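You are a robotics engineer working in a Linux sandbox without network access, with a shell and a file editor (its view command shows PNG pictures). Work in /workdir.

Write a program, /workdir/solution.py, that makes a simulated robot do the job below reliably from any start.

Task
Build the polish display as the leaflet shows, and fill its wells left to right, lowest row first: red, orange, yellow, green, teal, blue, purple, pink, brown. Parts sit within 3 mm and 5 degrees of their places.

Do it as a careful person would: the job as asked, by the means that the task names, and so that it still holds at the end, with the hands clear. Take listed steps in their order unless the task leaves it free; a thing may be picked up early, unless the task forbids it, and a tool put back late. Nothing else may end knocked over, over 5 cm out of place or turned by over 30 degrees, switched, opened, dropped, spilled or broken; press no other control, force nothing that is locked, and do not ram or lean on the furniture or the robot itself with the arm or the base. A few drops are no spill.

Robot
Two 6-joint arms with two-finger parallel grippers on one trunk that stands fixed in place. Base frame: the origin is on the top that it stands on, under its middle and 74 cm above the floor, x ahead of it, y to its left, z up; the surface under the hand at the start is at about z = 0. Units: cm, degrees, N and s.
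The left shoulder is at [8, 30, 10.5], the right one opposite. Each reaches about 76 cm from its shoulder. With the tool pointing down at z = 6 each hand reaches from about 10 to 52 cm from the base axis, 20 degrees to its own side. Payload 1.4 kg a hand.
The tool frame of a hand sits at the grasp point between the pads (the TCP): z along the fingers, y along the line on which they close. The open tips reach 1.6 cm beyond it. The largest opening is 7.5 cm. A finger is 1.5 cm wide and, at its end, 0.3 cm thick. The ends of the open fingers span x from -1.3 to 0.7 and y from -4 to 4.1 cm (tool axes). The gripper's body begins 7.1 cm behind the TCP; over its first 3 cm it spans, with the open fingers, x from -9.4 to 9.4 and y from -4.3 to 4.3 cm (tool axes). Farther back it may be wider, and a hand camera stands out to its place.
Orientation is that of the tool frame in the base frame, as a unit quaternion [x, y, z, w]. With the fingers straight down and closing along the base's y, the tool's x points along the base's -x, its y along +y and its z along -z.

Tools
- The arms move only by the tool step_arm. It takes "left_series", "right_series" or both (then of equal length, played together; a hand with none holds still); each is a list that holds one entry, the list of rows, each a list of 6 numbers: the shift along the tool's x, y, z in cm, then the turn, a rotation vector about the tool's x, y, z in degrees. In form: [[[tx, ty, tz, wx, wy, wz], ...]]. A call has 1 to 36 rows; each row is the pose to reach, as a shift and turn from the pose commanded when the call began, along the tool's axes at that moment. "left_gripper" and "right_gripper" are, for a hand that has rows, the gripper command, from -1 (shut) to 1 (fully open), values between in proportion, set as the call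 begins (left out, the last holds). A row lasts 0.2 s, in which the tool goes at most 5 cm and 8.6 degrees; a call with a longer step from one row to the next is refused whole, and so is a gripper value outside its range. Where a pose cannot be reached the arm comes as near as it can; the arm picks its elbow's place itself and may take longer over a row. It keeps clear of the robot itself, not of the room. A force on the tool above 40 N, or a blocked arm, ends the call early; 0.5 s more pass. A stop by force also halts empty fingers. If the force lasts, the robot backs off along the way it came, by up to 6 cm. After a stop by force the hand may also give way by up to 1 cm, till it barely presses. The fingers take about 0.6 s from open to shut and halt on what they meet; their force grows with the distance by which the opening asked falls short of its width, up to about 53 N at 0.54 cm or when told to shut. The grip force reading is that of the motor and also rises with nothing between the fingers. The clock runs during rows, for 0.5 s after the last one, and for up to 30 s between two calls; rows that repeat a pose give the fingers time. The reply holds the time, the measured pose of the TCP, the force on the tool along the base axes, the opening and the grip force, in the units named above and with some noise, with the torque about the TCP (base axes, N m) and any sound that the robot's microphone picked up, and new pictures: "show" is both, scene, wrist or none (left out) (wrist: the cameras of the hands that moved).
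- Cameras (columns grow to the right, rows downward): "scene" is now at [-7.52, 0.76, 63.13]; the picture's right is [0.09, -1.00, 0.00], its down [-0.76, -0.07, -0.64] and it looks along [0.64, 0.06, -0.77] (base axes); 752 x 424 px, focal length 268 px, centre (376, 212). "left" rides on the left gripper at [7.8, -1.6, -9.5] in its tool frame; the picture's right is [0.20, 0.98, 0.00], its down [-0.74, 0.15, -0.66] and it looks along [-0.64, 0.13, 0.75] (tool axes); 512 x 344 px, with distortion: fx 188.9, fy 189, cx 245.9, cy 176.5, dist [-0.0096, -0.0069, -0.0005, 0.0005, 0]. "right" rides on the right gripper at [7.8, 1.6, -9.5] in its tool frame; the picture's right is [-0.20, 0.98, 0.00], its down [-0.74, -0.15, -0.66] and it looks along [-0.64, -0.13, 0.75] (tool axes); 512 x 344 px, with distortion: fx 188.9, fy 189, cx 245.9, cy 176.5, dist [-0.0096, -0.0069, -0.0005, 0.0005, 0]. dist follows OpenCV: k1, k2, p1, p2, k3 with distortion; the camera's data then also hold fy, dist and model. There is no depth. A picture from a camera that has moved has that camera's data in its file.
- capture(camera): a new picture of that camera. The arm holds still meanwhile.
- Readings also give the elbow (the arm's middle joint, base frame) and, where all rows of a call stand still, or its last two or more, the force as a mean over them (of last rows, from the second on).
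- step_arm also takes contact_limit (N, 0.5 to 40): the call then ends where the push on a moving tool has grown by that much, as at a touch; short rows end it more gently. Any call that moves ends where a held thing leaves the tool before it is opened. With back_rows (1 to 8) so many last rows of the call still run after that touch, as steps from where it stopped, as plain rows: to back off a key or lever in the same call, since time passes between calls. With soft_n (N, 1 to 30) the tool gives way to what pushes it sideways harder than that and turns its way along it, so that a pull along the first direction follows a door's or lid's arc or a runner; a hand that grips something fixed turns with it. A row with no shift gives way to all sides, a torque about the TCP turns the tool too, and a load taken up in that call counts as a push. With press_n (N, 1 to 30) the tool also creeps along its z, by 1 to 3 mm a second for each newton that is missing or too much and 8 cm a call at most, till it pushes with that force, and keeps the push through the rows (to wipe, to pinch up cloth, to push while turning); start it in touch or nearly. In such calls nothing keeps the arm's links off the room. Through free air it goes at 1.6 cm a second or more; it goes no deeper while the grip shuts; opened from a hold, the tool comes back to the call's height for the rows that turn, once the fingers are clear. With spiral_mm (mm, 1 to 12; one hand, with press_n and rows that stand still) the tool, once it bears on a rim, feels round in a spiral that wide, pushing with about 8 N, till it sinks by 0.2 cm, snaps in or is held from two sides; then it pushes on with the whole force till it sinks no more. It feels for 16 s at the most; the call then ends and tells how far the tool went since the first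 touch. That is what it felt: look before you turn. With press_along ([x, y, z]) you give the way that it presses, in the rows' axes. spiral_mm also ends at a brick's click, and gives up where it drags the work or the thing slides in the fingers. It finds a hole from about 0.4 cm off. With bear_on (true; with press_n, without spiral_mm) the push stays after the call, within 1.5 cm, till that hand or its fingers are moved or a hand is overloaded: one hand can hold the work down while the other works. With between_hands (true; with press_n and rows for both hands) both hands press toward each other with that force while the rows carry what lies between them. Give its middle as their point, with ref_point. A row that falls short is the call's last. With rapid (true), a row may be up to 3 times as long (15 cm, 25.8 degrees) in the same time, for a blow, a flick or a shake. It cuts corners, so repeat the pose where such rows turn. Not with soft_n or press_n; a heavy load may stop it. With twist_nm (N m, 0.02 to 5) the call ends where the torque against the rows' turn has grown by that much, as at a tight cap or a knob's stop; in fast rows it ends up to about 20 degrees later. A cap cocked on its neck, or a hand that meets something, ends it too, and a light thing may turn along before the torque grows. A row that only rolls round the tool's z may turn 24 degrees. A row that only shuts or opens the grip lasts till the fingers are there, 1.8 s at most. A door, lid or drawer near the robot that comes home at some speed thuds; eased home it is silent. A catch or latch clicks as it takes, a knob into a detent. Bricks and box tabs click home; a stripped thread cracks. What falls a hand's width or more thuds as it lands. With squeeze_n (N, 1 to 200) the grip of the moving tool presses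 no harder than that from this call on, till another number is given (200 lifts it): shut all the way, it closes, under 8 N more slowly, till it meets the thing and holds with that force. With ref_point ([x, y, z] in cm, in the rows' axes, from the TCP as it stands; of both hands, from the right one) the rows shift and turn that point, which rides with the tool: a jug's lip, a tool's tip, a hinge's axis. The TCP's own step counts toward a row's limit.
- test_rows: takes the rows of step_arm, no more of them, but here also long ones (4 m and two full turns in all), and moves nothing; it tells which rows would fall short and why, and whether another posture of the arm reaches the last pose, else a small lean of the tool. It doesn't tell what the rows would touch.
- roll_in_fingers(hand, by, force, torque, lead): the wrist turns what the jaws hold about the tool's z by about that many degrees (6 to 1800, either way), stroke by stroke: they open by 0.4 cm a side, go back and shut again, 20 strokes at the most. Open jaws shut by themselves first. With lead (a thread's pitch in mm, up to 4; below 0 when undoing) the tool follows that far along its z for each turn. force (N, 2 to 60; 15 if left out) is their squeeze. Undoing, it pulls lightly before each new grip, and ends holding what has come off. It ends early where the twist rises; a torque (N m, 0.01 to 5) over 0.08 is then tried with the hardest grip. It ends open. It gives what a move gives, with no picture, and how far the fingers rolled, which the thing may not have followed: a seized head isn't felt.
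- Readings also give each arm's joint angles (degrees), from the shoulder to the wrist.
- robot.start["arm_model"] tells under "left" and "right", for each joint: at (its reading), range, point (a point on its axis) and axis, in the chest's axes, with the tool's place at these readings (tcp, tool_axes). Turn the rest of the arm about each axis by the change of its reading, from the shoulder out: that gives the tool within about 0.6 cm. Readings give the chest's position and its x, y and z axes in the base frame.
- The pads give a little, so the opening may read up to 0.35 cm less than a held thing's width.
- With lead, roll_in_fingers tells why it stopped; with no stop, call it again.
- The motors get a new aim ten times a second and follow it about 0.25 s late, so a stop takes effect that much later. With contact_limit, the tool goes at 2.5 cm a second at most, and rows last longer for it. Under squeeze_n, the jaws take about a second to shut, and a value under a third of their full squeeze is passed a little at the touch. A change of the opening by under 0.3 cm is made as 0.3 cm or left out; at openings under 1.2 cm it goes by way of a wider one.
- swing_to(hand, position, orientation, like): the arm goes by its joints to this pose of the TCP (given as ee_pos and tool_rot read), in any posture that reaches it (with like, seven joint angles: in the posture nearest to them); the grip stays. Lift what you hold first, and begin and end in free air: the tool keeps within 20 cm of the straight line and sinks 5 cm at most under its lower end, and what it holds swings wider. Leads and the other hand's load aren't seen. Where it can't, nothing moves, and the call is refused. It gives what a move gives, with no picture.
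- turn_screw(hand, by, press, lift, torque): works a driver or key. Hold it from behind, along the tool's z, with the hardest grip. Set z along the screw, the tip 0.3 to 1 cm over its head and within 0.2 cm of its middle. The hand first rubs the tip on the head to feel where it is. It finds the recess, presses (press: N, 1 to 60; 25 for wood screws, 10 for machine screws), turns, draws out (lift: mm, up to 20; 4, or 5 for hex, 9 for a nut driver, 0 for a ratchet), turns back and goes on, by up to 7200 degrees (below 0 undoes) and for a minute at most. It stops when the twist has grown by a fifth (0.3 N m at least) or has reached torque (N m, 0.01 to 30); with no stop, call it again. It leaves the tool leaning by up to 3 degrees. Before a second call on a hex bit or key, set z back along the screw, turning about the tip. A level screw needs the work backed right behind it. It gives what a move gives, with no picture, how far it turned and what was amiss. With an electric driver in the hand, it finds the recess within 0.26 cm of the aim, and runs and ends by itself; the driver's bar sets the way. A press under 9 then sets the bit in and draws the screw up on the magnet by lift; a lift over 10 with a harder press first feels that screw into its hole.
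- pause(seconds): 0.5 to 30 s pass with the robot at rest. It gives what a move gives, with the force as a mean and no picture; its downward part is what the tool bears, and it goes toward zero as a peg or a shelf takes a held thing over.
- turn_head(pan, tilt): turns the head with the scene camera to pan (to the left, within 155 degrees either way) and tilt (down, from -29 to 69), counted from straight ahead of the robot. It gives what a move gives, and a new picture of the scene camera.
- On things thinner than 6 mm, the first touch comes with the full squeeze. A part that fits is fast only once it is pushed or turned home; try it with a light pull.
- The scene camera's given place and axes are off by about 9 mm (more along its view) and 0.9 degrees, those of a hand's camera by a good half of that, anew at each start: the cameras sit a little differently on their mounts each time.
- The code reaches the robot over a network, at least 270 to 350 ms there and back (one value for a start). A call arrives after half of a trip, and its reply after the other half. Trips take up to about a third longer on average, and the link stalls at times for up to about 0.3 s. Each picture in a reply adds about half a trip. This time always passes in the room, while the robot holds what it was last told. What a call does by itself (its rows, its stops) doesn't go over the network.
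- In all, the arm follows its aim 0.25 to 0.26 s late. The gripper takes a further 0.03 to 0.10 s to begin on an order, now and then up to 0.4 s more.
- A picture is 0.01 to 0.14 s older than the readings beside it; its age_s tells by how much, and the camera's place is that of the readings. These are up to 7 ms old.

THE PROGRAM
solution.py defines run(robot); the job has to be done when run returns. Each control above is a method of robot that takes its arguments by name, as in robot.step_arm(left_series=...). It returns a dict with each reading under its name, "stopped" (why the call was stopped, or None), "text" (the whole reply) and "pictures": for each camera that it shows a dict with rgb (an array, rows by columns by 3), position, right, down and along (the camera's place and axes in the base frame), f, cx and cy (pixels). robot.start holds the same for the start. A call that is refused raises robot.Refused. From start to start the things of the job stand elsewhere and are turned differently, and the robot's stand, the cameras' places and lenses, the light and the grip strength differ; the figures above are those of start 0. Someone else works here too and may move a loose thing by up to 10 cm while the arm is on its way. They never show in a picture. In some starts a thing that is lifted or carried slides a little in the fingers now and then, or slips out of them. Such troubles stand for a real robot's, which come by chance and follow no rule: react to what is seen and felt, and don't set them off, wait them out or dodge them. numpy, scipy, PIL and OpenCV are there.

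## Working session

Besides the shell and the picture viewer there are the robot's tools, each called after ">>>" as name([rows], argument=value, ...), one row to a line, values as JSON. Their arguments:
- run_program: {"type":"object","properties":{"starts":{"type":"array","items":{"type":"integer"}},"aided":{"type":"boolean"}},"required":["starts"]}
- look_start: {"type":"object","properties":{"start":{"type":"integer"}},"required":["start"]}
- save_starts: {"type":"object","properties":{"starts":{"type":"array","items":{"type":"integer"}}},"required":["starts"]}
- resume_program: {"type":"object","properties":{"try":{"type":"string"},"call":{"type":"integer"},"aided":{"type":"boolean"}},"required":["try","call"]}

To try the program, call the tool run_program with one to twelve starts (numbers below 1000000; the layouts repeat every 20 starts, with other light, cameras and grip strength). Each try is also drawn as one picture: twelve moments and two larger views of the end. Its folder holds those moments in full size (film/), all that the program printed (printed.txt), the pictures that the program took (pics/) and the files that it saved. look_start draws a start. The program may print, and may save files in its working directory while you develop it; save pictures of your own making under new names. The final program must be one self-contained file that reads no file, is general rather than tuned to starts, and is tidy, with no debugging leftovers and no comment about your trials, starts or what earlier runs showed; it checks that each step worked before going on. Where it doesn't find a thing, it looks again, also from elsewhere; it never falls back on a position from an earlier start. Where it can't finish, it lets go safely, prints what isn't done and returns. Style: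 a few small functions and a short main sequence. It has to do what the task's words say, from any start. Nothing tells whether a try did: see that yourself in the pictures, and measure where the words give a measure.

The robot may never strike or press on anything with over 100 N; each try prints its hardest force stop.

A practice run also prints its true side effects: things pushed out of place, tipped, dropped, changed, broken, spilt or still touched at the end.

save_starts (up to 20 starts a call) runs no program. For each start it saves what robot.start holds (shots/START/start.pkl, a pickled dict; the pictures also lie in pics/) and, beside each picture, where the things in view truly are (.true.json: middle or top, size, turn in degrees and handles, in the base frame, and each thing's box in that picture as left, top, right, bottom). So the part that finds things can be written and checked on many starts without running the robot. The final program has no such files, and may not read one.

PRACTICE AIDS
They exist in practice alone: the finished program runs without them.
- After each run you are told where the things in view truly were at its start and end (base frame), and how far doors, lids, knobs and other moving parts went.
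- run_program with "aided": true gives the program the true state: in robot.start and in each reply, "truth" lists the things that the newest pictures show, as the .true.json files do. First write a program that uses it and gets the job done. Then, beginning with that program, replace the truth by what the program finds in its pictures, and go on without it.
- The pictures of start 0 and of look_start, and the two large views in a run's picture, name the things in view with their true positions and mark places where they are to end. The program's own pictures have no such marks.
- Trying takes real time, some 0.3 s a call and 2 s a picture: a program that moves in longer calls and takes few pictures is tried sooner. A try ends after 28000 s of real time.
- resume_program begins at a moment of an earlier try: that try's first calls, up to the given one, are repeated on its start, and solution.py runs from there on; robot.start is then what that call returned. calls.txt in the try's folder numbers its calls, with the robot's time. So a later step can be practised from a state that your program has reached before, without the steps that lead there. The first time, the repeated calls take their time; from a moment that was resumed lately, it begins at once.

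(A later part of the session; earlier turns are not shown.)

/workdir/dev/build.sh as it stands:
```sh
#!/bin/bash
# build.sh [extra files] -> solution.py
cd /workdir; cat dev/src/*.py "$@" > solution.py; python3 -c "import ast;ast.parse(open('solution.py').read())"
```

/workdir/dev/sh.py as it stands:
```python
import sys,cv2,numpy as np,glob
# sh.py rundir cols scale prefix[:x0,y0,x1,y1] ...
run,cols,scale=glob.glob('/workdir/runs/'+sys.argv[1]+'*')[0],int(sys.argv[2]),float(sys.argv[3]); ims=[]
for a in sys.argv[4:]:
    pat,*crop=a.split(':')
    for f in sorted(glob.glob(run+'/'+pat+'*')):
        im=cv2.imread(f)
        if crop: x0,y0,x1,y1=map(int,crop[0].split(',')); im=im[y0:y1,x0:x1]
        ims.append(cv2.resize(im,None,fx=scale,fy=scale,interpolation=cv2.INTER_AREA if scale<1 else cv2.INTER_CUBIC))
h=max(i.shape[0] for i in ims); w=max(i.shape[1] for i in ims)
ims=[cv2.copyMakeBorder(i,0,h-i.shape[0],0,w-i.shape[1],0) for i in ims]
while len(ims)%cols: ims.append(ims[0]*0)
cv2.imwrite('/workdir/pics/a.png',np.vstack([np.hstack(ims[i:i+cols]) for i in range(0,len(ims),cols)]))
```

```bash
cd /workdir; dev/build.sh dev/x_dbg.py; cat dev/x_dbg.py
```

```text
# ---- dev only: logging, overlays, recording
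import pickle, time
np.set_printoptions(precision=2,suppress=True,linewidth=170)
class Rec:
    """records all replies, so that they can be played again offline"""
    def __init__(s,robot): s.robot=robot; s.start=robot.start; s.Refused=robot.Refused; s.n=0; s.f=open('rec.pkl','wb'); pickle.dump(('start',{},robot.start),s.f); s.truth=robot.start.get('truth') or []; s.last=robot.start
    def __getattr__(s,name):
        def call(**k):
            r=getattr(s.robot,name)(**k); s.n+=1; s.last=r
            if r.get('truth'): s.truth=r['truth']
            if r['stopped']: say('STOP',r['stopped'][:90])
            pickle.dump((name,k,{a:b for a,b in r.items()} if KEEP else None),s.f); return r
        return call
KEEP=True; W=[None]; LOGF=open('log.txt','w'); T0=time.time()
def say(*a,loud=False):
    t='[%d] '%(W[0].robot.n if W[0] else 0)+' '.join(map(str,a)); LOGF.write(t+'\n'); LOGF.flush()
    if loud: print(t)
def tru(thing):
    key={'side panel':'panel'}.get(thing.name,thing.name.split()[0]+(' gel' if thing.kind is BOTTLES else ''))
    c=[t for t in W[0].robot.truth if key in t['name']]
    if not c: return '-'
    m=thing.middle(); t=min(c,key=lambda t:norm(m-t['centre']))
    return 'T%s y%d t%d d%s t%d'%(t['centre'],t['yaw'],t['tilt'],(m-t['centre']).round(2),np.degrees(np.arccos(np.clip(thing.pose()[2,2],-1,1))))
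def st(T): return str((to_step(T)/spread(1,1)).round(2))
_fit=World.fit
def _dfit(self,picture,frame,edges,tones,least=SEEN):
    share=_fit(self,picture,frame,edges,tones,least)
    if len(edges)>=15: picture.__dict__.setdefault('marks',[]).append((getattr(frame,'name','?'),share,frame,edges))
    return share
World.fit=_dfit
def draw(p,name,flip,k=2):
    im=cv2.resize((255*(np.clip(p.rgb[...,::-1],0,255)/255.)**.75).astype(np.uint8),None,fx=k,fy=k,interpolation=cv2.INTER_CUBIC)
    for _,share,frame,edges in {m[2]:m for m in getattr(p,'marks',[])}.values():
        b=p.project(apply(inv(p.camera.pose())@frame.pose(),edges[:,:3]))
        for q in b: cv2.circle(im,tuple(int(round(v*16)) for v in np.clip((q+.5)*k-.5,-9e3,9e3)),10,(0,0,255) if share>SEEN else (255,0,255),-1,cv2.LINE_AA,4)
    if flip: im=cv2.rotate(im,cv2.ROTATE_180)
    cv2.putText(im,name,(5,22),0,.7,(0,200,0),2); cv2.imwrite('d'+name+'.jpg',im,[1,88])
def dump(w):
    for key,p in w.pictures.items():
        draw(p,'%03d_%s'%(w.robot.n,getattr(key,'name','scene')),key is not w.head)
        say('  see',getattr(key,'name','scene'),' '.join('%s %.2f'%(m[0].split()[0][:4],m[1]) for m in getattr(p,'marks',[])))
_look=World.look
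def _dlook(self,arms,target=None,good=.7):
    r=_look(self,arms,target,good); dump(self)
    if target: say('   target',target.name,np.round(r,2),tru(target))
    return r
World.look=_dlook
_wi=World.__init__
def _dwi(self,robot): _wi(self,Rec(robot)); W[0]=self
World.__init__=_dwi
_det=detect
def detect(world,pictures,thing):
    t0=time.time(); _det(world,pictures,thing)
    say('  detect',thing.name,'FOUND '+tru(thing) if thing.found else 'hint %s'%thing.hint,' '.join('%.2f/%.2f'%v for v in getattr(thing,'log',[])),'%.1fs'%(time.time()-t0))
    if thing.found:
        for key,p in world.pictures.items(): draw(p,'%03d_%s'%(world.robot.n,getattr(key,'name','scene')),key is not world.head)
_lp=likeliest_pose
def likeliest_pose(world,views,thing,aslant):
    r=_lp(world,views,thing,aslant)
    if thing.tumbled and r[1] is not None: say('  detect-lp',aslant,'%.2f'%r[0],apply(r[1],thing.shape.middle).round(1),r[1][2,:3].round(2))
    return r
_ov=overview
def overview(world,pan): r=_ov(world,pan); world.surveying or dump(world); return r
def gname(g): G=g['pose']; return '%s%.1f/%d@(%.1f,%.1f,%.1f)'%('' if g['flat'] else 'c',g['width'],round(np.degrees(np.arccos(np.clip(-G[2,2],-1,1)))),*G[:3,3])
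def wrap(name,before,after=None):
    f=globals()[name]
    def g(*a,**k):
        if before: say(name,before(*a,**k))
        t0=time.time()
        try: r=f(*a,**k)
        except Trouble as e: say('  !!',name,e); raise
        if after: say('  ->',name,after(r,*a,**k),'%.0fs'%(time.time()-t0))
        return r
    globals()[name]=g
if 'close_in' in globals():
    wrap('close_in',lambda arm,thing,grip:'%s %s %s'%(arm.name,thing.name,gname(grip)),lambda r,arm,thing,grip:'w %.2f err %s %s'%(arm.opening,st(inv(grip['pose'])@inv(thing.pose())@arm.pose()),tru(thing)))
    wrap('insert',lambda arm,seat,way:'%s %s'%(arm.name,arm.held.name))
    wrap('misfit',None,lambda r,world,thing,seat:'%s %s %s'%(np.round(r,2),st(inv(seat)@inv(world.foot.pose())@thing.pose()),tru(thing)))
    wrap('plan_pick',None,lambda r,*a:r and r[0].name+' '+gname(r[1]))
    wrap('hand_over',lambda giver,joints,grip:'%s %s'%(giver.name,joints.round(0)))
    wrap('hole_darkness',None,lambda r,*a:r); wrap('find_underside',lambda arm:arm.held.name)
    wrap('confirm',None,lambda r,*a:'OK'); wrap('put_down',lambda arm:arm.name)
    def print(*a): say(*a,loud=False); __builtins__['print'](('[%d] '%W[0].robot.n)+' '.join(map(str,a))) if isinstance(__builtins__,dict) else __builtins__.print(('[%d] '%W[0].robot.n)+' '.join(map(str,a)))
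    _run=run
    def run(robot):
        try: _run(robot)
        finally:
            print('seated',sum(t.seat is not None for t in W[0].things),'misses',sum(t.misses for t in W[0].things),'clock',W[0].robot.last.get('clock'),'real %.0f'%(time.time()-T0),'MB',__import__('resource').getrusage(0).ru_maxrss//1024)
            if KEEP: save()
# ---- event script for offline replay of the estimator
import io
EV=[]; DEPTH=[0]
KINDS=dict(LEAFLETS=LEAFLETS,FEET=FEET,PANELS=PANELS,SHELVES=SHELVES,RAILS=RAILS,HEADERS=HEADERS,BOTTLES=BOTTLES)
def objs(w): return [w,w.ground,w.neck,w.head,w.filter,w.robot]+[x for a in w.arms for x in (a,a.stand,a.mount,a.camera)]+w.things
def enc(x):
    w=W[0]
    for i,o in enumerate(objs(w)):
        if o is x: return ('@obj',i)
    for n,k in KINDS.items():
        if x is k: return ('@kind',n)
        if x is k.shape: return ('@shape',n)
    if isinstance(x,Picture): return None
    if isinstance(x,dict): return {a:enc(b) for a,b in x.items() if a not in ('pictures','blocks')}
    if isinstance(x,(list,tuple)): return type(x)(enc(b) for b in x)
    return x.copy() if isinstance(x,(np.ndarray,np.void)) else x
def snapshot(): w=W[0]; EV.append(('snap',w.robot.n,[enc(vars(o)) if o is not w.robot else None for o in objs(w)]))
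def spy(cls,name):
    f=getattr(cls,name)
    def g(self,*a,**k):
        if not DEPTH[0] and W[0] and W[0].things and not W[0].surveying:
            EV.append((name,W[0].robot.n,enc(self),() if name=='take' else enc(a),enc(k),[t.seat for t in W[0].things]))
        DEPTH[0]+=1
        try: return f(self,*a,**k)
        finally: DEPTH[0]-=1
    setattr(cls,name,g)
for c,names in ((World,'take observe lose'),(Arm,'hold align release shake'),(Frame,'loosen reset attach')):
    for n in names.split(): spy(c,n)
_search=search
def search(world):
    say('search'); DEPTH[0]+=1
    try: _search(world)
    finally: DEPTH[0]-=1; snapshot()
def save(): W[0].robot.f.flush(); pickle.dump(EV,open('events.pkl','wb'))
def header_truth(w):
    t=_header_truth(w)
    if not t:
        for a in w.arms:
            if not a.held: travel(a,REST[a.side])
    return t or _header_truth(w)
def _header_truth(w):
    h=w.things[-1]; d=h.middle()-w.neck.place[:3,3]; f=w.__dict__.get('f_') or w.robot.robot.turn_head(pan=0,tilt=10)['pictures']['scene']['f']; w.f_=f
    r=w.robot.robot.turn_head(pan=float(np.degrees(np.arctan2(d[1],d[0]))),tilt=float(np.degrees(np.arctan2(-d[2],norm(d[:2]))-np.arctan(212/f))+4.5))
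    return [t for t in r.get('truth',[]) if 'header' in t['name']]
```

>>> run_program(starts=[26,50,55,57], aided=true)

```text
start 26: the program ran to its end; ended at 1321 s after 409 calls; force stops 0; side effects: none; picture: runs/048_start26/film.png
truly, at the start (base frame, cm): marble display foot middle [31.2, 10.0, 0.9], turned -89.0 degrees; stepped side panel middle [27.3, 48.6, 11.0], turned -84.0 degrees; stepped side panel middle [27.9, 43.2, 11.0], turned -84.0 degrees; white display shelf middle [29.4, 28.1, 1.6], turned 6.0 degrees; square red gel bottle middle [30.5, -24.2, 4.0], turned -89.0 degrees; square orange gel bottle middle [25.4, -30.5, 4.0], turned -89.0 degrees; square yellow gel bottle middle [48.4, -17.7, 1.3], turned 39.0 degrees; white display shelf middle [29.0, -9.2, 1.6], turned -169.0 degrees; square green gel bottle middle [46.7, -33.5, 3.2], turned 37.0 degrees; square teal gel bottle middle [17.9, -16.8, 4.0], turned 8.0 degrees; square blue gel bottle middle [38.8, -30.1, 4.0], turned 58.0 degrees; white display shelf middle [30.4, -17.2, 1.6], turned 1.0 degrees; square purple gel bottle middle [30.6, -30.4, 4.0], turned -89.0 degrees; square pink gel bottle middle [25.3, -24.3, 4.0], turned -89.0 degrees; gold front rail middle [38.9, 34.5, 1.7], turned 0.0 degrees; pink header sign middle [28.4, 38.3, 2.6], turned 6.0 degrees
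truly, at the end (base frame, cm): marble display foot middle [31.2, 10.0, 0.9], turned -89.0 degrees; stepped side panel middle [31.3, 1.2, 10.6], turned -89.0 degrees; stepped side panel middle [31.0, 18.8, 10.6], turned -89.0 degrees; white display shelf middle [36.3, 10.1, 11.8], turned -89.0 degrees; square red gel bottle middle [26.2, 15.2, 7.8], turned 1.0 degrees; square orange gel bottle middle [26.3, 9.9, 7.8], turned 0.0 degrees; square yellow gel bottle middle [26.3, 4.7, 7.8], turned -179.0 degrees; white display shelf middle [31.3, 10.0, 8.3], turned -89.0 degrees; square green gel bottle middle [31.2, 15.3, 11.3], turned 91.0 degrees; square teal gel bottle middle [31.3, 10.0, 11.3], turned 91.0 degrees; square blue gel bottle middle [31.3, 4.8, 11.3], turned -178.0 degrees; white display shelf middle [26.3, 9.9, 4.8], turned 91.0 degrees; square purple gel bottle middle [36.2, 15.3, 14.8], turned 1.0 degrees; square pink gel bottle middle [36.3, 10.1, 14.8], turned 1.0 degrees; gold front rail middle [22.7, 9.9, 3.5], turned -89.0 degrees; pink header sign middle [28.4, 38.3, 2.6], turned 6.0 degrees
[128] Trying again: the shelf slipped out of the fingers.
[407] Trying again: no grip fits the brown bottle.
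[407] Trying again: no grip fits the brown bottle.
[407] Trying again: no grip fits the brown bottle.
[407] Trying again: no grip fits the brown bottle.
[407] Trying again: no grip fits the brown bottle.
[407] Trying again: no grip fits the brown bottle.
[407] Trying again: no grip fits the brown bottle.
[407] Giving up: no grip fits the brown bottle.
[409] Not in place: brown bottle, header.
[409] seated 14 misses 9 clock 1321.0 real 856 MB 495

start 50: the program ran to its end; ended at 1437 s after 511 calls; force stops 0; side effects: none; picture: runs/048_start50/film.png
truly, at the start (base frame, cm): marble display foot middle [37.9, 22.7, 0.9], turned -80.0 degrees; stepped side panel middle [36.7, 63.3, 11.0], turned -91.0 degrees; stepped side panel middle [36.7, 57.9, 11.0], turned -91.0 degrees; white display shelf middle [36.5, 42.7, 1.6], turned -1.0 degrees; square red gel bottle middle [41.5, -9.9, 4.0], turned -134.0 degrees; square orange gel bottle middle [32.1, -15.4, 4.0], turned -90.0 degrees; square yellow gel bottle middle [49.9, -22.8, 1.3], turned 12.0 degrees; white display shelf middle [37.3, 5.0, 1.6], turned 0.0 degrees; square green gel bottle middle [55.4, -11.2, 1.2], turned -45.0 degrees; square teal gel bottle middle [16.6, 0.2, 3.2], turned -148.0 degrees; square blue gel bottle middle [39.0, -17.6, 4.0], turned -106.0 degrees; white display shelf middle [37.3, -2.2, 1.6], turned 0.0 degrees; square purple gel bottle middle [44.3, -18.1, 4.0], turned 140.0 degrees; square pink gel bottle middle [32.1, -9.2, 4.0], turned -90.0 degrees; square brown gel bottle middle [7.1, -7.2, 3.2], turned 58.0 degrees; gold front rail middle [29.6, 47.8, 1.7], turned -5.0 degrees
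truly, at the end (base frame, cm): marble display foot middle [37.9, 22.7, 0.9], turned -80.0 degrees; stepped side panel middle [39.4, 14.0, 10.6], turned -80.0 degrees; stepped side panel middle [36.5, 31.3, 10.6], turned -80.0 degrees; white display shelf middle [43.0, 23.5, 11.8], turned -80.0 degrees; square red gel bottle middle [32.3, 26.9, 7.8], turned -79.0 degrees; square orange gel bottle middle [33.1, 21.8, 7.8], turned 9.0 degrees; square yellow gel bottle middle [34.0, 16.7, 7.8], turned 100.0 degrees; white display shelf middle [38.1, 22.7, 8.3], turned -80.0 degrees; square green gel bottle middle [37.2, 27.8, 11.3], turned -80.0 degrees; square teal gel bottle middle [38.1, 22.7, 11.3], turned -79.0 degrees; square blue gel bottle middle [39.0, 17.5, 11.3], turned -80.0 degrees; white display shelf middle [33.1, 21.8, 4.8], turned -80.0 degrees; square purple gel bottle middle [42.1, 28.7, 14.8], turned -170.0 degrees; square pink gel bottle middle [43.0, 23.5, 14.8], turned 10.0 degrees; square brown gel bottle middle [43.9, 18.4, 14.8], turned -171.0 degrees; gold front rail middle [29.6, 21.2, 3.5], turned -80.0 degrees
[373] Trying again: the fingers met something at the purple bottle.
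[511] The display is built and filled.
[511] seated 16 misses 1 clock 1437.1 real 873 MB 441

start 55: the program ran to its end; ended at 1698 s after 505 calls; force stops 0; side effects: none; picture: runs/048_start55/film.png
truly, at the start (base frame, cm): marble display foot middle [34.6, 4.0, 0.9], turned -91.0 degrees; stepped side panel middle [35.2, 43.9, 11.0], turned -98.0 degrees; stepped side panel middle [34.5, 38.6, 11.0], turned -98.0 degrees; white display shelf middle [32.4, 23.5, 1.6], turned -8.0 degrees; square red gel bottle middle [48.0, -33.2, 4.0], turned 128.0 degrees; square orange gel bottle middle [31.4, -33.9, 4.0], turned -90.0 degrees; square yellow gel bottle middle [47.0, -27.6, 4.0], turned -90.0 degrees; white display shelf middle [36.5, -13.5, 1.6], turned 0.0 degrees; square green gel bottle middle [41.8, -33.9, 4.0], turned -90.0 degrees; square teal gel bottle middle [19.2, -17.5, 1.3], turned -30.0 degrees; square blue gel bottle middle [40.3, -27.7, 4.0], turned -61.0 degrees; white display shelf middle [36.6, -20.7, 1.6], turned 0.0 degrees; square purple gel bottle middle [36.6, -33.9, 4.0], turned -90.0 degrees; square pink gel bottle middle [31.4, -27.7, 4.0], turned -90.0 degrees; square brown gel bottle middle [14.5, -25.2, 3.2], turned -50.0 degrees; gold front rail middle [33.2, 29.1, 1.7], turned -8.0 degrees
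truly, at the end (base frame, cm): marble display foot middle [34.6, 4.0, 0.9], turned -91.0 degrees; stepped side panel middle [34.6, -4.8, 10.6], turned -91.0 degrees; stepped side panel middle [34.7, 12.8, 10.6], turned -91.0 degrees; white display shelf middle [39.8, 4.0, 11.8], turned -90.0 degrees; square red gel bottle middle [29.8, 9.3, 7.8], turned 180.0 degrees; square orange gel bottle middle [29.8, 4.1, 7.8], turned 0.0 degrees; square yellow gel bottle middle [29.6, -1.1, 7.8], turned -1.0 degrees; white display shelf middle [34.8, 4.0, 8.3], turned 90.0 degrees; square green gel bottle middle [41.8, -33.9, 4.0], turned -90.0 degrees; square teal gel bottle middle [19.2, -17.5, 1.3], turned -30.0 degrees; square blue gel bottle middle [40.3, -27.7, 4.0], turned -61.0 degrees; white display shelf middle [29.7, 4.1, 4.8], turned 89.0 degrees; square purple gel bottle middle [36.6, -33.9, 4.0], turned -90.0 degrees; square pink gel bottle middle [31.4, -27.7, 4.0], turned -90.0 degrees; square brown gel bottle middle [14.5, -25.2, 3.2], turned -50.0 degrees; gold front rail middle [26.2, 4.1, 3.5], turned -90.0 degrees
[291] Trying again: the green bottle is nowhere to be seen.
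[320] Trying again: the green bottle is nowhere to be seen.
[351] Trying again: the green bottle is nowhere to be seen.
[380] Trying again: the green bottle is nowhere to be seen.
[411] Trying again: the green bottle is nowhere to be seen.
[441] Trying again: the green bottle is nowhere to be seen.
[474] Trying again: the green bottle is nowhere to be seen.
[503] Giving up: the green bottle is nowhere to be seen.
[505] Not in place: green bottle, teal bottle, blue bottle, purple bottle, pink bottle, brown bottle, header.
[505] seated 9 misses 8 clock 1697.5 real 888 MB 442

start 57: the program ran to its end; ended at 1344 s after 473 calls; force stops 0; side effects: none; picture: runs/048_start57/film.png
truly, at the start (base frame, cm): marble display foot middle [38.2, 16.0, 0.9], turned -87.0 degrees; stepped side panel middle [36.4, 54.5, 11.0], turned -90.0 degrees; stepped side panel middle [36.4, 49.1, 11.0], turned -90.0 degrees; white display shelf middle [36.3, 33.9, 1.6], turned 0.0 degrees; square red gel bottle middle [37.3, -19.2, 4.0], turned -90.0 degrees; square orange gel bottle middle [32.1, -25.4, 4.0], turned -90.0 degrees; square yellow gel bottle middle [43.3, -32.8, 1.3], turned 159.0 degrees; white display shelf middle [37.3, -5.0, 1.6], turned 0.0 degrees; square green gel bottle middle [49.1, -27.0, 4.0], turned 116.0 degrees; square teal gel bottle middle [20.4, -17.5, 3.2], turned -82.0 degrees; square blue gel bottle middle [37.9, -27.3, 4.0], turned -157.0 degrees; white display shelf middle [37.3, -12.2, 1.6], turned 0.0 degrees; square purple gel bottle middle [50.1, -18.2, 4.0], turned 94.0 degrees; square pink gel bottle middle [32.1, -19.2, 4.0], turned -90.0 degrees; square brown gel bottle middle [12.5, -12.1, 3.2], turned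 167.0 degrees; gold front rail middle [40.6, 39.8, 1.7], turned -8.0 degrees
truly, at the end (base frame, cm): marble display foot middle [38.2, 16.0, 0.9], turned -87.0 degrees; stepped side panel middle [38.8, 7.2, 10.6], turned -87.0 degrees; stepped side panel middle [37.7, 24.8, 10.6], turned -87.0 degrees; white display shelf middle [43.3, 16.3, 11.8], turned -87.0 degrees; square red gel bottle middle [33.0, 20.9, 7.8], turned 3.0 degrees; square orange gel bottle middle [33.4, 15.7, 7.8], turned 3.0 degrees; square yellow gel bottle middle [33.7, 10.6, 7.8], turned -86.0 degrees; white display shelf middle [38.3, 16.0, 8.3], turned -87.0 degrees; square green gel bottle middle [38.1, 21.2, 11.3], turned -176.0 degrees; square teal gel bottle middle [38.3, 16.0, 11.3], turned 3.0 degrees; square blue gel bottle middle [38.7, 10.9, 11.3], turned -177.0 degrees; white display shelf middle [33.4, 15.7, 4.8], turned 93.0 degrees; square purple gel bottle middle [43.0, 21.5, 14.8], turned -176.0 degrees; square pink gel bottle middle [43.3, 16.3, 14.8], turned 4.0 degrees; square brown gel bottle middle [43.7, 11.1, 14.8], turned -86.0 degrees; gold front rail middle [29.8, 15.5, 3.5], turned -87.0 degrees
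[473] The display is built and filled.
[473] seated 16 misses 0 clock 1343.7 real 815 MB 437
```

```bash
cd /workdir; cat /tmp/mc.txt; cat dev/t61.py; grep -n "brown" runs/048_start26/log.txt | head -30; grep -n "green" runs/048_start55/log.txt | head -40
```

```text
0 18 
1 22 
2 18 tight shelf(44,20); blocker red boL-112(58,-45)
3 18 
missing brown bottle
4 18 
5 22 tight yellowL97(58,-27)
missing brown bottle
6 18 
7 18 
8 26 tight red boL9(54,-13)
9 18 tight red boL-76(62,-13); blocker red boL-61(55,-15); tight red boL-89(62,-13)
10 22 tight shelf(30,44); blocker purple(47,-24)
11 18 
12 30 tight shelf(31,30); blocker yellowL-110(53,-15); tight brown L-16(13,-26)
13 22 blocker yellowL1(59,-23)
14 22 tight purpleL-26(63,-13)
15 18 
16 22 blocker green L80(60,-26)
17 18 
18 34 FAIL red boL104(60,-7); FAIL red boL105(58,-12)
19 22 blocker teal bL39(13,-20)
# t61.py RUN:CALL:name ... : why no grip fits
import sys; A=sys.argv[1:]
exec(open('/workdir/dev/rp.py').read())
s=open('/workdir/dev/why.py').read(); exec(s[s.index('BN='):s.index('_fr=')])
from collections import Counter
def gname(g): G=g['pose']; return '%s%.1f/%d@(%.1f,%.1f,%.1f)'%('' if g['flat'] else 'c',g['width'],round(np.degrees(np.arccos(np.clip(-G[2,2],-1,1)))),*G[:3,3])
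def state(a):
    run,n,name=a.split(':')
    for w,_,t,r in replay(run,int(n),int(n)): pass
    th,seat=[(t,s) for ts,s in w.steps for t in ts if t.name.startswith(name) and (t.seat is None or len(ts)==1)][0]
    return w,th,seat
def why(w,th,seat):
    t=true_of(w,th); print(th.name,th.middle().round(1),'in foot',apply(inv(w.foot.pose()),th.middle()).round(1),'up',th.pose()[2,:3].round(2),'low %.1f'%th.lowest(),t and (t['centre'],t['tilt']),np.round(misfit(w,th,seat),2))
    g=th.kind.grips; ins=inserting_table(w,th,seat)
    for a in w.arms:
        pc=picking_costs(a,th,g,.7); q=a.solve(approach(a,th.pose()@g['pose'])); jr=a.joint_room(q).min(1); floor=min(.8,th.lowest())+.1
        room=np.min([room_at(a,q[:,k],obstacles(a,floor=floor),g['width']+1.4,enough=1.5) for k in range(q.shape[1])],0)
        print(' ',a.name,'pickable',np.isfinite(pc).sum(),'direct',np.isfinite(pc+ins[a]).sum(),'reach',(jr>3).sum(),'room',(room>.15).sum())
        for i in np.argsort(-np.minimum(room,jr/10))[:4]:
            k=np.argmin([room_at(a,q[i,k][None],obstacles(a,floor=floor),g['width'][i]+1.4)[0] for k in range(q.shape[1])])
            print('    ',gname(g[i]),'jr %.0f room %.2f k%d'%(jr[i],room[i],k),*explain(a,q[i,k],g['width'][i]+1.4,floor=floor))
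    for gp in (.7,.4): t0=time.time(); p=plan_pick(w,th,seat,gp); print('  plan',gp,p and (p[0].name,gname(p[1])),'%.0fs'%(time.time()-t0))
if __name__=='__main__':
    for a in A: print(a); why(*state(a))
18:[5]   detect brown bottle hint None  1.4s
31:[6]   detect brown bottle hint None  2.3s
45:[8]   detect brown bottle hint None  2.3s
53:[11]   detect brown bottle hint None  2.7s
59:[13]   detect brown bottle hint None  3.5s
63:[15]   detect brown bottle hint None  4.1s
65:[17]   detect brown bottle hint None  1.4s
67:[19]   detect brown bottle hint [ 13.53 -33.67   3.23]  3.9s
69:[21]   detect brown bottle FOUND T[13.4, -33.6, 3.2] y-124 t0 d[-0.43 -0.12 -0.  ] t0  4.3s
507:[407] Trying again: no grip fits the brown bottle.
510:[407] Trying again: no grip fits the brown bottle.
513:[407] Trying again: no grip fits the brown bottle.
516:[407] Trying again: no grip fits the brown bottle.
519:[407] Trying again: no grip fits the brown bottle.
522:[407] Trying again: no grip fits the brown bottle.
525:[407] Trying again: no grip fits the brown bottle.
528:[407] Giving up: no grip fits the brown bottle.
529:[409] Not in place: brown bottle, header.
13:[5]   detect green bottle hint [ 41.16 -34.97   3.24]  1.6s
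26:[6]   detect green bottle hint [ 41.96 -34.93   3.46]  1.7s
40:[8]   detect green bottle hint [ 41.95 -34.77   3.54]  2.2s
53:[11]   detect green bottle hint [ 42.18 -34.38   3.5 ]  2.5s
62:[13]   detect green bottle hint [ 41.23 -34.07   3.76]  3.5s
68:[15]   detect green bottle hint [ 41.23 -34.07   3.76]  2.3s
72:[17]   detect green bottle hint [ 41.23 -34.07   3.76]  1.9s
75:[19]   detect green bottle hint [ 41.23 -34.07   3.76]  2.2s
78:[21]   detect green bottle hint [ 41.23 -34.07   3.76]  1.7s
80:[23]   detect green bottle hint [ 41.23 -34.07   3.76]  1.3s
82:[25]   detect green bottle hint [ 41.23 -34.07   3.76]  1.7s
84:[27]   detect green bottle hint [ 41.23 -34.07   3.76]  0.7s
86:[29]   detect green bottle hint [ 41.23 -34.07   3.76]  1.1s
88:[31]   detect green bottle hint [ 41.23 -34.07   3.76]  1.6s
90:[33]   detect green bottle hint [ 41.23 -34.07   3.76]  0.8s
92:[36]   detect green bottle hint [ 41.23 -34.07   3.76]  0.9s
349:[266]   detect green bottle hint [ 41.23 -34.07   3.76]  0.3s
351:[267]   detect green bottle hint [ 41.23 -34.07   3.76]  0.4s
353:[269]   detect green bottle hint [ 41.23 -34.07   3.76]  0.5s
355:[271]   detect green bottle hint [ 41.23 -34.07   3.76]  0.6s
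357:[273]   detect green bottle hint [ 41.23 -34.07   3.76]  1.7s
359:[275]   detect green bottle hint [ 41.23 -34.07   3.76]  0.9s
361:[277]   detect green bottle hint [ 41.23 -34.07   3.76]  0.9s
363:[279]   detect green bottle hint [ 41.23 -34.07   3.76]  1.3s
365:[281]   detect green bottle hint [ 41.23 -34.07   3.76]  0.7s
367:[283]   detect green bottle hint [ 41.23 -34.07   3.76]  0.8s
369:[285]   detect green bottle hint [ 41.23 -34.07   3.76]  1.5s
371:[287]   detect green bottle hint [ 41.23 -34.07   3.76]  0.8s
373:[289]   detect green bottle hint [ 41.23 -34.07   3.76]  0.7s
375:[291]   detect green bottle hint [ 41.23 -34.07   3.76]  0.7s
376:[291] Trying again: the green bottle is nowhere to be seen.
379:[294]   detect green bottle hint [ 41.23 -34.07   3.76]  0.4s
381:[295]   detect green bottle hint [ 41.23 -34.07   3.76]  0.4s
383:[297]   detect green bottle hint [ 41.23 -34.07   3.76]  0.7s
385:[299]   detect green bottle hint [ 41.23 -34.07   3.76]  0.6s
387:[301]   detect green bottle hint [ 41.23 -34.07   3.76]  0.7s
389:[303]   detect green bottle hint [ 41.23 -34.07   3.76]  0.6s
391:[306]   detect green bottle hint [ 41.23 -34.07   3.76]  0.7s
393:[308]   detect green bottle hint [ 41.23 -34.07   3.76]  0.7s
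395:[310]   detect green bottle hint [ 41.23 -34.07   3.76]  0.7s
```

```bash
cd /workdir; cat dev/src/30_vision.py; cat dev/t64.py
```

```text
# ---------------------------------------------------------------- pictures

COLOURS = 'red', 'orange', 'yellow', 'green', 'teal', 'blue', 'purple', 'pink', 'brown'
# The hues, saturations and values between which a colour fades in and, where four are given, out again.
STRONG, LIT = (.3, .65), (15, 50)
TONES = {'red': ((-14, -4, 13, 23), (.5, .85), (45, 85)), 'orange': ((13, 23, 28, 35), (.5, .85), (75, 125)),
         'yellow': ((44, 48.5, 55, 70), (.45, .8), (70, 130)), 'green': ((50, 100, 130, 150), STRONG, LIT),
         'teal': ((155, 175, 192, 210), STRONG, LIT), 'blue': ((200, 218, 236, 262), STRONG, LIT),
         'purple': ((245, 268, 290, 330), STRONG, LIT), 'pink': ((-45, -30, -16, 22), (.1, .33), (70, 165)),
         'brown': ((11, 21, 29, 38), STRONG, (15, 40, 80, 115)), 'gold': ((37, 43, 48, 54), (.4, .8), (30, 80)),
         'rose': ((-40, -26, -6, 24), (.15, .4), LIT)}


def ramp(value, middle, width):
    return np.clip((value - middle) / width + .5, 0, 1)


def sample(image, pixels):
    """The image's values at an array of pixels; outside it, those at its border."""
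    flat = pixels.reshape(-1, 2).astype(np.float32)
    rows = np.resize(flat, (len(flat) // 1024 + 1, 1024, 2))
    values = cv2.remap(image, rows, None, cv2.INTER_LINEAR, borderMode=cv2.BORDER_REPLICATE).reshape(-1, *image.shape[2:])
    return values[:len(flat)].reshape(pixels.shape[:-1] + image.shape[2:])


class Picture:
    def __init__(self, data, camera, robot):
        self.camera, self.solids = camera, robot @ camera.pose()
        self.focal, self.centre = np.array([data['f'], data.get('fy', data['f'])]), np.array([data['cx'], data['cy']])
        self.distortion = np.array(data.get('dist', np.zeros(5)), float)
        rgb = data['rgb'].astype(np.float32)
        self.size = np.array(rgb.shape[1::-1])
        plain = rgb[(rgb.min(2) > .72 * rgb.max(2)) & (rgb.min(2) > 60)]
        cast = np.median(plain / plain.mean(1, keepdims=True), 0) if len(plain) > 500 else 1
        self.rgb = (rgb / cast * 200 / np.percentile(rgb.mean(2), 97)).astype(np.float32)
        self.glare = .93 * 255 * 200 / np.percentile(rgb.mean(2), 97)
        self.hsv = cv2.cvtColor(self.rgb, cv2.COLOR_RGB2HSV)

    def robot(self):
        """The solids of the arms as they stood for this picture."""
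        return self.solids @ inv(self.camera.pose())

    def project(self, points):
        """The pixels of points in the camera's frame."""
        x, y = np.moveaxis(points[..., :2] / np.maximum(points[..., 2:], .5), -1, 0)
        k1, k2, p1, p2, k3 = self.distortion
        r = np.minimum(x * x + y * y, 3.5)
        scale = 1 + r * (k1 + r * (k2 + r * k3))
        bent = x * scale + 2 * p1 * x * y + p2 * (r + 2 * x * x), y * scale + p1 * (r + 2 * y * y) + 2 * p2 * x * y
        return np.stack(bent, -1) * self.focal + self.centre

    def rays(self, pixels):
        flat = cv2.undistortPoints(((pixels - self.centre) / self.focal).reshape(-1, 1, 2), np.eye(3), self.distortion)
        return np.c_[flat[:, 0], np.ones(len(flat))]

    def contains(self, points, border=3):
        pixels = self.project(points)
        return (pixels > border).all(-1) & (pixels < self.size - 1 - border).all(-1) & (points[..., 2] > 2)

    @lru_cache(100)
    def tone(self, name):
        """How much each pixel has of a tone, from 0 to about 1."""
        if name == 'white':
            return self.rgb.min(2) / 160
        if name == 'black':
            return 1 - self.rgb[..., 1] / 130
        hue, saturation, value = np.moveaxis(self.hsv, 2, 0)
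        first = TONES[name][0][0]
        amount = np.prod([np.interp(channel, knots, (0, 1, 1, 0)[:len(knots)])
                          for channel, knots in zip(((hue - first) % 360 + first, saturation, value), TONES[name])], axis=0)
        # Glossy faces mirror their surroundings and lose their hue, but most stay more vivid than those.
        vivid = ramp(saturation, .65, .6) * ramp(value, 45, 40) * (name not in ('pink', 'rose'))
        amount = amount + .4 * (1 - amount) * vivid
        if name == 'gold':
            amount = np.maximum(amount, ramp(self.rgb[..., 1], self.glare, 30))
        return amount.astype(np.float32)

    @lru_cache(30)
    def slopes(self, name, blur):
        """The gradient of a tone, or with no name of the colours, scaled so that a step of 1 gives about 1."""
        image = cv2.GaussianBlur(self.tone(name) if name else self.rgb / 200, (0, 0), blur)
        return [cv2.Sobel(image, -1, *d) * np.float32(np.hypot(blur, .8) * .31) for d in ((1, 0), (0, 1))]

    def slope(self, name, blur, pixels, normals):
        du, dv = (sample(image, pixels) for image in self.slopes(name, blur))
        return du * normals[..., 0] + dv * normals[..., 1] if name else du * normals[..., :1] + dv * normals[..., 1:]


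def hidden(eye, points, solids):
    """Which points lie in or behind convex solids, given by their planes."""
    at_eye = solids[..., :3] @ eye + solids[..., 3]
    rate = (solids[..., :3] @ (points - eye).T).astype(np.float32)
    with np.errstate(divide='ignore', invalid='ignore'):
        crossing = -at_eye[..., None].astype(np.float32) / rate
    enter = np.where(rate < 0, crossing, 0).max(1)
    leave = np.where(rate >= 0, crossing, 1).min(1)
    return ((np.maximum(enter, 0) < np.minimum(leave, 1))).any(0)


def grown(solids, margin):
    return solids - (0, 0, 0, margin)


def seen_edges(shape, eye):
    """The edge points of a shape that show from the eye: place, direction, way toward more of the tone, tone index,
    and how surely they show. A glossy face seen at a grazing angle may or may not keep its tone, so both its edges count."""
    e = shape.edges
    place, along, face1, face2, radius, is_rim = e[:, :3], e[:, 3:6], e[:, 6:9], e[:, 9:12], e[:, 12:13], e[:, 14] > 0
    view = unit(eye - place)
    facing = np.array([(face * view).sum(1) for face in (face1, face2)])
    (least, most), mirrors, unclear = np.sort(facing, 0), .12 * (e[:, 15] > 0), .4 * (e[:, 15] > 0)
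    out = unit(np.cross(along, view))
    out *= np.sign((out * (face1 + face2)).sum(1))[:, None]
    out[is_rim] = face2[is_rim]
    place = place + radius * out
    shows = np.where(is_rim, facing[0] > .15, (least < 0) & (most > mirrors) | (least < unclear) & (most > unclear))
    shows &= np.abs((along * view).sum(1)) < .97
    shows[shows] = ~hidden(eye, place[shows] + .03 * out[shows], grown(shape.planes, -.05 - .2 * (shape is BOTTLE)))
    return np.c_[place, along, -out, e[:, 13], np.where(is_rim | (least < mirrors) & (most > unclear), 1, .3)][shows]


SWELL = .04


class EdgeFit:
    """Fits the pose of a shape before a camera to one picture, from a guess and its covariance."""

    def __init__(self, picture, edges, tones, guess, covariance):
        self.picture, self.tones, self.guess, self.covariance = picture, tones, guess, covariance
        pixels = picture.project(apply(guess, edges[:, :3]))
        self.edges = edges[np.unique(np.c_[pixels // 2.5, edges[:, 6:9].round()], axis=0, return_index=True)[1]]

    def lay(self, step):
        """The edges' pixels, their normals and the pixels' derivatives by a further step."""
        T, project, places = self.guess @ to_pose(step), self.picture.project, self.edges[:, :3]
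        points = apply(T, places)
        pixels = project(points)
        by_shift = np.stack([(project(points + .01 * d) - pixels) * 100 for d in T[:3, :3].T], -1)
        along, inward = (np.einsum('nij,nj->ni', by_shift, self.edges[:, k:k + 3]) for k in (3, 6))
        normals = unit(along[:, ::-1] * (1, -1))
        normals *= np.sign((normals * inward).sum(1))[:, None]
        return pixels, normals, np.concatenate([by_shift, np.cross(places[:, None], by_shift)], -1)

    def tone_slope(self, blur, pixels, normals):
        slope = np.zeros(pixels.shape[:-1], np.float32)
        for index, tone in enumerate(self.tones):
            these = self.edges[:, 9] == index
            if these.any():
                slope[these] = self.picture.slope(tone, blur, pixels[these], normals[these, None])
        return slope

    def offsets(self, pixels, normals, reach):
        """How far along each normal the picture's edge lies, and how clear it is (0 to 1)."""
        d = np.arange(-reach - 1, reach + 1.1, .5)
        line = pixels[:, None] + d[:, None] * normals[:, None]
        slope = self.tone_slope(.7, line, normals)
        strength = slope if self.tones[0] in ('white', 'black') else norm(self.picture.slope(None, .7, line, normals[:, None]), axis=-1)
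        before, peak, after = strength[:, :-4], strength[:, 2:-2], strength[:, 4:]
        is_peak = (peak >= strength[:, 1:-3]) & (peak > strength[:, 3:-1])
        clear = np.minimum(slope[:, 2:-2], peak * 2) * is_peak
        pick = np.arange(len(pixels)), (clear * np.exp(-.5 * (d[2:-2] / reach) ** 2)).argmax(1)
        fine = .5 * (before - after)[pick] / np.minimum((before - 2 * peak + after)[pick], -1e-6)
        return d[2:-2][pick[1]] + np.clip(fine, -.5, .5), ramp(clear[pick], .11, .14)

    def settle(self, step):
        """From a first step: the share of the edges found, and the fit's information matrix and vector."""
        prior, trust = inv(self.covariance + np.eye(6) * 1e-12), self.edges[:, 10] ** 2
        # Blur and gloss make a thing look a little larger or smaller than it is.
        swell = np.hypot(.25, SWELL * self.picture.focal[0] / norm(apply(self.guess, self.edges[:, :3].mean(0))))
        for reach in (3.5, 2.5, 2, 1.5):
            pixels, normals, derivative = self.lay(step)
            offset, clear = self.offsets(pixels, normals, reach)
            rows = np.einsum('ni,nij->nj', normals, derivative)
            target, common = offset + rows @ step, 0
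            for _ in range(3):
                weight = clear * trust / (1 + ((target - rows @ step - common) / (.4 * reach)) ** 2) ** 2 / .6 ** 2
                total, pull = weight.sum() + 8 / swell ** 2, weight @ rows
                information = rows.T @ (rows * weight[:, None]) - np.outer(pull, pull) / total
                vector = rows.T @ (weight * target) - pull * (weight @ target) / total
                step = np.linalg.solve(information + prior, vector)
                common = weight @ (target - rows @ step) / total
        found = (clear > .2) & (np.abs(target - rows @ step - common) < 1)
        share = found.sum() / np.maximum(found, self.edges[:, 10]).sum() - .3 * step @ prior @ step / len(found)
        # Neighbouring points err alike, so many of them tell little more than a few dozen.
        worth = 1 / (1 + len(found) / 40)
        return share, information * worth, vector * worth

    def best(self):
        return max((self.settle(step) for step in likely_steps([self], self.covariance)), key=lambda fit: fit[0])


def likely_steps(fits, covariance):
    """The few steps of a frame that best suit all its fits, found by drawing from its covariance and closing in."""
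    root = np.linalg.cholesky(covariance + np.eye(6) * 1e-12)
    layouts = [(fit, pixels, normals, derivative @ root) for fit in fits for pixels, normals, derivative in [fit.lay(np.zeros(6))]]
    doubt = max(np.sqrt((moves ** 2).sum((1, 2)).mean()) for *_, moves in layouts)
    if doubt < 1.2:
        return [np.zeros(6)]
    draws = RANDOM.normal(size=(int(min(2500, 150 * doubt)), 6)) * 1.2
    for blur in (3, 2, 1.2)[int(doubt < 5):]:
        clear = sum(np.tanh(5 * fit.tone_slope(blur, pixels[:, None] + np.swapaxes(moves @ draws.T, 1, 2), normals)).sum(0)
                    for fit, pixels, normals, moves in layouts)
        best = draws[np.argsort(.3 * (draws ** 2).sum(1) - clear)[:25]]
        draws = np.vstack([best, best[RANDOM.integers(25, size=500)] + RANDOM.normal(size=(500, 6)) * min(.5, .8 * blur / doubt)])
    return [root @ draw for draw in best[[0, 2, 8]]]


# t64.py RUN colour : replays the survey and shows the evidence for one bottle
exec(open('/workdir/dev/rp.py').read())
run,colour=sys.argv[1:3]
L,EV=load_run(run); last=min(e[1] for e in EV if e[0]=='snap'); w=World(Dummy(L[0][2])); list_steps(w); w.truth=L[0][2]['truth']
for a in w.arms: w.calibrate(a)
w.surveying=True; pics=[]; me=[t for t in w.things if t.name.startswith(colour)][0]; tiles=[]
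TR=[t for r in L[:last+1] for t in (r[2].get('truth') or []) if colour in t['name'] and 'gel' in t['name']][0]; print(TR)
_lp=likeliest_pose
def likeliest_pose(world,views,thing,aslant):
    r=_lp(world,views,thing,aslant)
    if thing is me and r[1] is not None:
        T=r[1]; print('    %.2f'%r[0],apply(T,thing.shape.middle).round(1),T[2,2].round(1),'clear',np.array([v.contrast(T[None],thing.shape.marks,.4)[0][0] for v in views]),'in view',np.array([v.contrast(T[None],thing.shape.marks,.4)[1][0] for v in views]))
        v=views[-1]; p=v.picture; c=apply(v.to_camera,np.array(TR['centre']))
        if p.contains(c,20):
            x,y=p.project(c).astype(int); cut=lambda im:cv2.resize(np.pad(im,((40,40),(40,40))+((0,0),)*(im.ndim-2))[y:y+80,x:x+80],None,fx=3,fy=3,interpolation=cv2.INTER_NEAREST)
            g=lambda im:np.repeat((np.nan_to_num(im)*255)[...,None],3,2)
            tiles.append(np.vstack([cut(np.clip(p.rgb[...,::-1],0,255)),cut(g(p.tone(colour))),cut(g(v.images[0]))]).astype(np.uint8))
            cb=p.project(apply(v.to_camera,np.array(TR['centre'])-(0,0,1.5))).astype(int); print('      hsv',np.percentile(p.hsv[cb[1]-4:cb[1]+5,cb[0]-4:cb[0]+5].reshape(-1,3),(20,50,80),0).T.round(2).tolist())
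    return r
for n in range(1,last+1):
    r=L[n][2]; w.take(r); w.truth=r.get('truth') or w.truth
    if not r['pictures']: continue
    w.observe(); p=list(w.pictures.values())[0]; p.camera=Frame(p.camera,np.eye(4),spread(0,0)); p.camera.attach(w.ground); pics.append(p); new=[]
    for th in w.things:
        if not th.found:
            detect(w,pics[:2]+pics[2:][-4:],th)
            if th.found: new.append(th.name)
    print(n,new)
if tiles: cv2.imwrite('/workdir/pics/a.png',np.hstack(tiles))
```

```bash
cd /workdir; export OMP_NUM_THREADS=1; python3 dev/t64.py 048_start55 green 2>&1 | cut -c1-260 & python3 dev/t61.py 048_start26:407:brown > /tmp/a.txt 2>&1; wait; cat /tmp/a.txt
```

```text
{'name': 'square green gel bottle', 'centre': [41.8, -33.9, 4.0], 'size': [2.6, 2.6, 6.4], 'yaw': -90.0, 'tilt': 0, 'foot_top_z': [0.8, 7.2]}
    0.38 [ 41.2 -35.    3.2] 1.0 clear [0.75] in view [0.99]
      hsv [[39.62, 66.49, 95.7], [0.42, 0.72, 0.85], [64.85, 75.01, 109.48]]
5 ['leaflet', 'foot', 'shelf', 'shelf', 'shelf']
    0.49 [ 42.  -34.9   3.5] 1.0 clear [0.74 0.71] in view [0.99 0.99]
      hsv [[43.84, 72.45, 94.58], [0.54, 0.78, 0.9], [55.49, 66.94, 91.15]]
6 []
    0.38 [ 41.7 -34.5   3.8] 1.0 clear [0.73 0.71 0.06] in view [0.99 0.99 0.99]
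      hsv [[37.89, 44.24, 53.39], [0.33, 0.53, 0.71], [87.77, 111.29, 139.34]]
8 ['yellow bottle', 'blue bottle', 'pink bottle']
    0.46 [ 42.  -34.4   3.7] 1.0 clear [0.74 0.71 0.   0.  ] in view [0.99 0.99 0.15 0.  ]
11 ['side panel', 'rail', 'teal bottle', 'header']
    0.48 [ 42.1 -34.7   3.5] 1.0 clear [0.74 0.71 0.   0.   0.  ] in view [0.99 0.99 0.02 0.   0.  ]
13 ['side panel']
    0.50 [ 42.3 -34.1   3.7] 1.0 clear [0.74 0.69 0.02 0.   0.   0.61] in view [0.99 0.98 0.43 0.   0.01 0.73]
      hsv [[112.2, 119.48, 122.68], [0.52, 0.77, 0.91], [94.51, 112.69, 147.83]]
15 ['red bottle', 'orange bottle', 'green bottle']
17 ['purple bottle']
19 ['brown bottle']
21 []
23 []
25 []
27 []
29 []
31 []
33 []
36 []
048_start26:407:brown
brown bottle [ 13.2 -33.6   3.3] in foot [-18.6 -43.2   3.1] up [0. 0. 1.] low 0.1 None [ 45.68 -11.64  33.13]
  left pickable 0 direct 0 reach 96 room 1
     c1.4/15@(0.0,-0.1,5.1) jr -18 room -1.62 k0 [ -84.   73.  -90.   21.  -15. -106.] [(-1.8, 'palm', 'other'), (-1.43, 'j5', 'other'), (-0.94, 'fore', 'other')]
     c1.4/60@(0.6,-0.2,5.3) jr -18 room -0.42 k0 [-69.  83. -90. -18. -57. 119.] [(-2.33, 'fore', 'other'), (-0.42, 'palm', 'table'), (-0.15, 'f-', 'brown bottle16')]
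     c1.4/45@(0.5,-0.2,5.4) jr -18 room -0.70 k0 [-71.  79. -90.  -5. -43. 113.] [(-3.3, 'fore', 'other'), (-0.9, 'f+', 'other'), (-0.11, 'palm', 'other')]
     c1.4/30@(0.0,-0.1,5.1) jr -18 room -0.93 k0 [ -80.   74.  -90.   27.  -29. -112.] [(-1.3, 'fore', 'other'), (-0.93, 'f+', 'table'), (-0.92, 'f-', 'table')]
  right pickable 0 direct 0 reach 277 room 11
     c1.4/15@(-0.1,-0.1,5.6) jr 7 room -0.02 k4 [-57. -21.  30.   6.   5. -19.] [(-0.42, 'cam', 'self1'), (-0.34, 'f-', 'self1'), (0.6, 'upper', 'brown bottle16')]
     2.6/45@(-1.1,0.0,3.5) jr 7 room -0.13 k0 [-97.   8.  40.  -6.  17. -18.] [(-0.53, 'f-', 'self0'), (-0.45, 'f-', 'self1'), (-0.38, 'palm', 'self1')]
     c1.4/15@(-0.0,-0.0,5.1) jr 8 room -0.23 k0 [-56. -21.  39.  -4.   5. -20.] [(-0.63, 'f-', 'self1'), (-0.52, 'cam', 'self1'), (-0.17, 'palm', 'self1')]
     2.6/45@(-1.1,0.0,2.6) jr 6 room -0.25 k0 [-97.  10.  41.  -9.  17. -18.] [(-0.53, 'f-', 'self0'), (-0.28, 'cam', 'self1'), (-0.25, 'palm', 'table')]
  plan 0.7 None 1s
  plan 0.4 None 1s
```

```bash
cd /workdir; grep -n "FOUND" runs/048_start55/log.txt | cut -c1-170; sed -n 345,352p runs/048_start55/log.txt | cut -c1-200; ls runs/048_start55/ | head -30
```

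```text
2:[5]   detect leaflet FOUND -  1.2s
3:[5]   detect foot FOUND T[34.6, 4.0, 0.9] y-91 t0 d[-0.8  -0.44  0.  ] t0  0.8s
6:[5]   detect shelf FOUND T[36.5, -13.5, 1.6] y0 t0 d[-0.95 -0.45 -0.24] t0  0.9s
7:[5]   detect shelf FOUND T[36.6, -20.7, 1.6] y0 t0 d[-1.1  -0.48 -0.39] t0  1.0s
8:[5]   detect shelf FOUND T[32.4, 23.5, 1.6] y-8 t0 d[-0.25 -0.28 -0.22] t1  0.7s
39:[8]   detect yellow bottle FOUND T[47.0, -27.6, 4.0] y-90 t0 d[-0.17 -0.76 -0.27] t0  3.1s
42:[8]   detect blue bottle FOUND T[40.3, -27.7, 4.0] y-61 t0 d[-0.27 -0.56 -0.05] t0  2.6s
44:[8]   detect pink bottle FOUND T[31.4, -27.7, 4.0] y-90 t0 d[-0.22 -0.52 -0.31] t0  2.1s
48:[11]   detect side panel FOUND T[35.2, 43.9, 11.0] y-98 t0 d[ 0.33 -0.02 -0.56] t0  4.3s
50:[11]   detect rail FOUND T[33.2, 29.1, 1.7] y-8 t0 d[ 0.35 -0.03 -0.36] t0  2.6s
54:[11]   detect teal bottle FOUND T[19.2, -17.5, 1.3] y-30 t90 d[ 0.18 -0.22  0.31] t89  3.2s
57:[11]   detect header FOUND -  1.9s
59:[13]   detect side panel FOUND T[34.5, 38.6, 11.0] y-98 t0 d[ 0.21 -0.27 -0.27] t0  4.0s
66:[15]   detect red bottle FOUND T[48.0, -33.2, 4.0] y128 t0 d[-0.11 -0.19 -0.16] t0  3.5s
67:[15]   detect orange bottle FOUND T[31.4, -33.9, 4.0] y-90 t0 d[ 0.07 -0.1  -0.24] t0  3.3s
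69:[15]   detect purple bottle FOUND T[36.6, -33.9, 4.0] y-90 t0 d[ 0.09 -0.07 -0.27] t0  4.0s
76:[19]   detect brown bottle FOUND T[14.5, -25.2, 3.2] y-50 t0 d[-0.07 -0.07 -0.04] t0  1.5s
[263]   -> misfit [0.02 0.02 0.16] [-0.03  0.01  0.01 -0.03 -0.16  0.01] T[29.6, -1.1, 7.8] y-1 t0 d[ 0.06 -0.1  -0.01] t0 0s
[263]   -> confirm OK 2s
[263] search
[266]   see scene shel 1.00 shel 0.94 shel 0.99 rail 0.96 side 0.92 side 0.85 foot 0.50 teal 0.89 blue 0.84 purp 0.69 pink 0.71 brow 0.78 head 0.86
[266]   detect green bottle hint [ 41.23 -34.07   3.76]  0.3s
[267]   see scene shel 1.00 shel 0.95 shel 0.97 rail 0.91 side 0.87 side 0.83 foot 0.41 teal 0.84 blue 0.83 purp 0.65 pink 0.72 brow 0.74 head 0.97
[267]   detect green bottle hint [ 41.23 -34.07   3.76]  0.4s
[269]   see right blue 0.91 purp 0.86 pink 0.75
calls.txt
d005_scene.jpg
d008_left.jpg
d011_right.jpg
d013_left.jpg
d015_right.jpg
d017_right.jpg
d019_right.jpg
d021_right.jpg
d023_right.jpg
d025_right.jpg
d027_right.jpg
d029_left.jpg
d031_right.jpg
d033_right.jpg
d036_left.jpg
d040_left.jpg
d042_left.jpg
d044_left.jpg
d050_left.jpg
d050_right.jpg
d052_left.jpg
d052_right.jpg
d054_left.jpg
d054_right.jpg
d057_left.jpg
d057_right.jpg
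d061_left.jpg
d063_left.jpg
d065_left.jpg
```

```bash
cd /workdir; python3 dev/sh.py 048_start55 2 0.7 d015_right d019_right d266_scene d269_right; ls runs/048_start55/d2[67]*
```

```text
runs/048_start55/d260_left.jpg
runs/048_start55/d260_right.jpg
runs/048_start55/d263_left.jpg
runs/048_start55/d263_right.jpg
runs/048_start55/d266_scene.jpg
runs/048_start55/d267_scene.jpg
runs/048_start55/d269_right.jpg
runs/048_start55/d271_right.jpg
runs/048_start55/d273_left.jpg
runs/048_start55/d275_right.jpg
runs/048_start55/d277_right.jpg
runs/048_start55/d279_left.jpg
```

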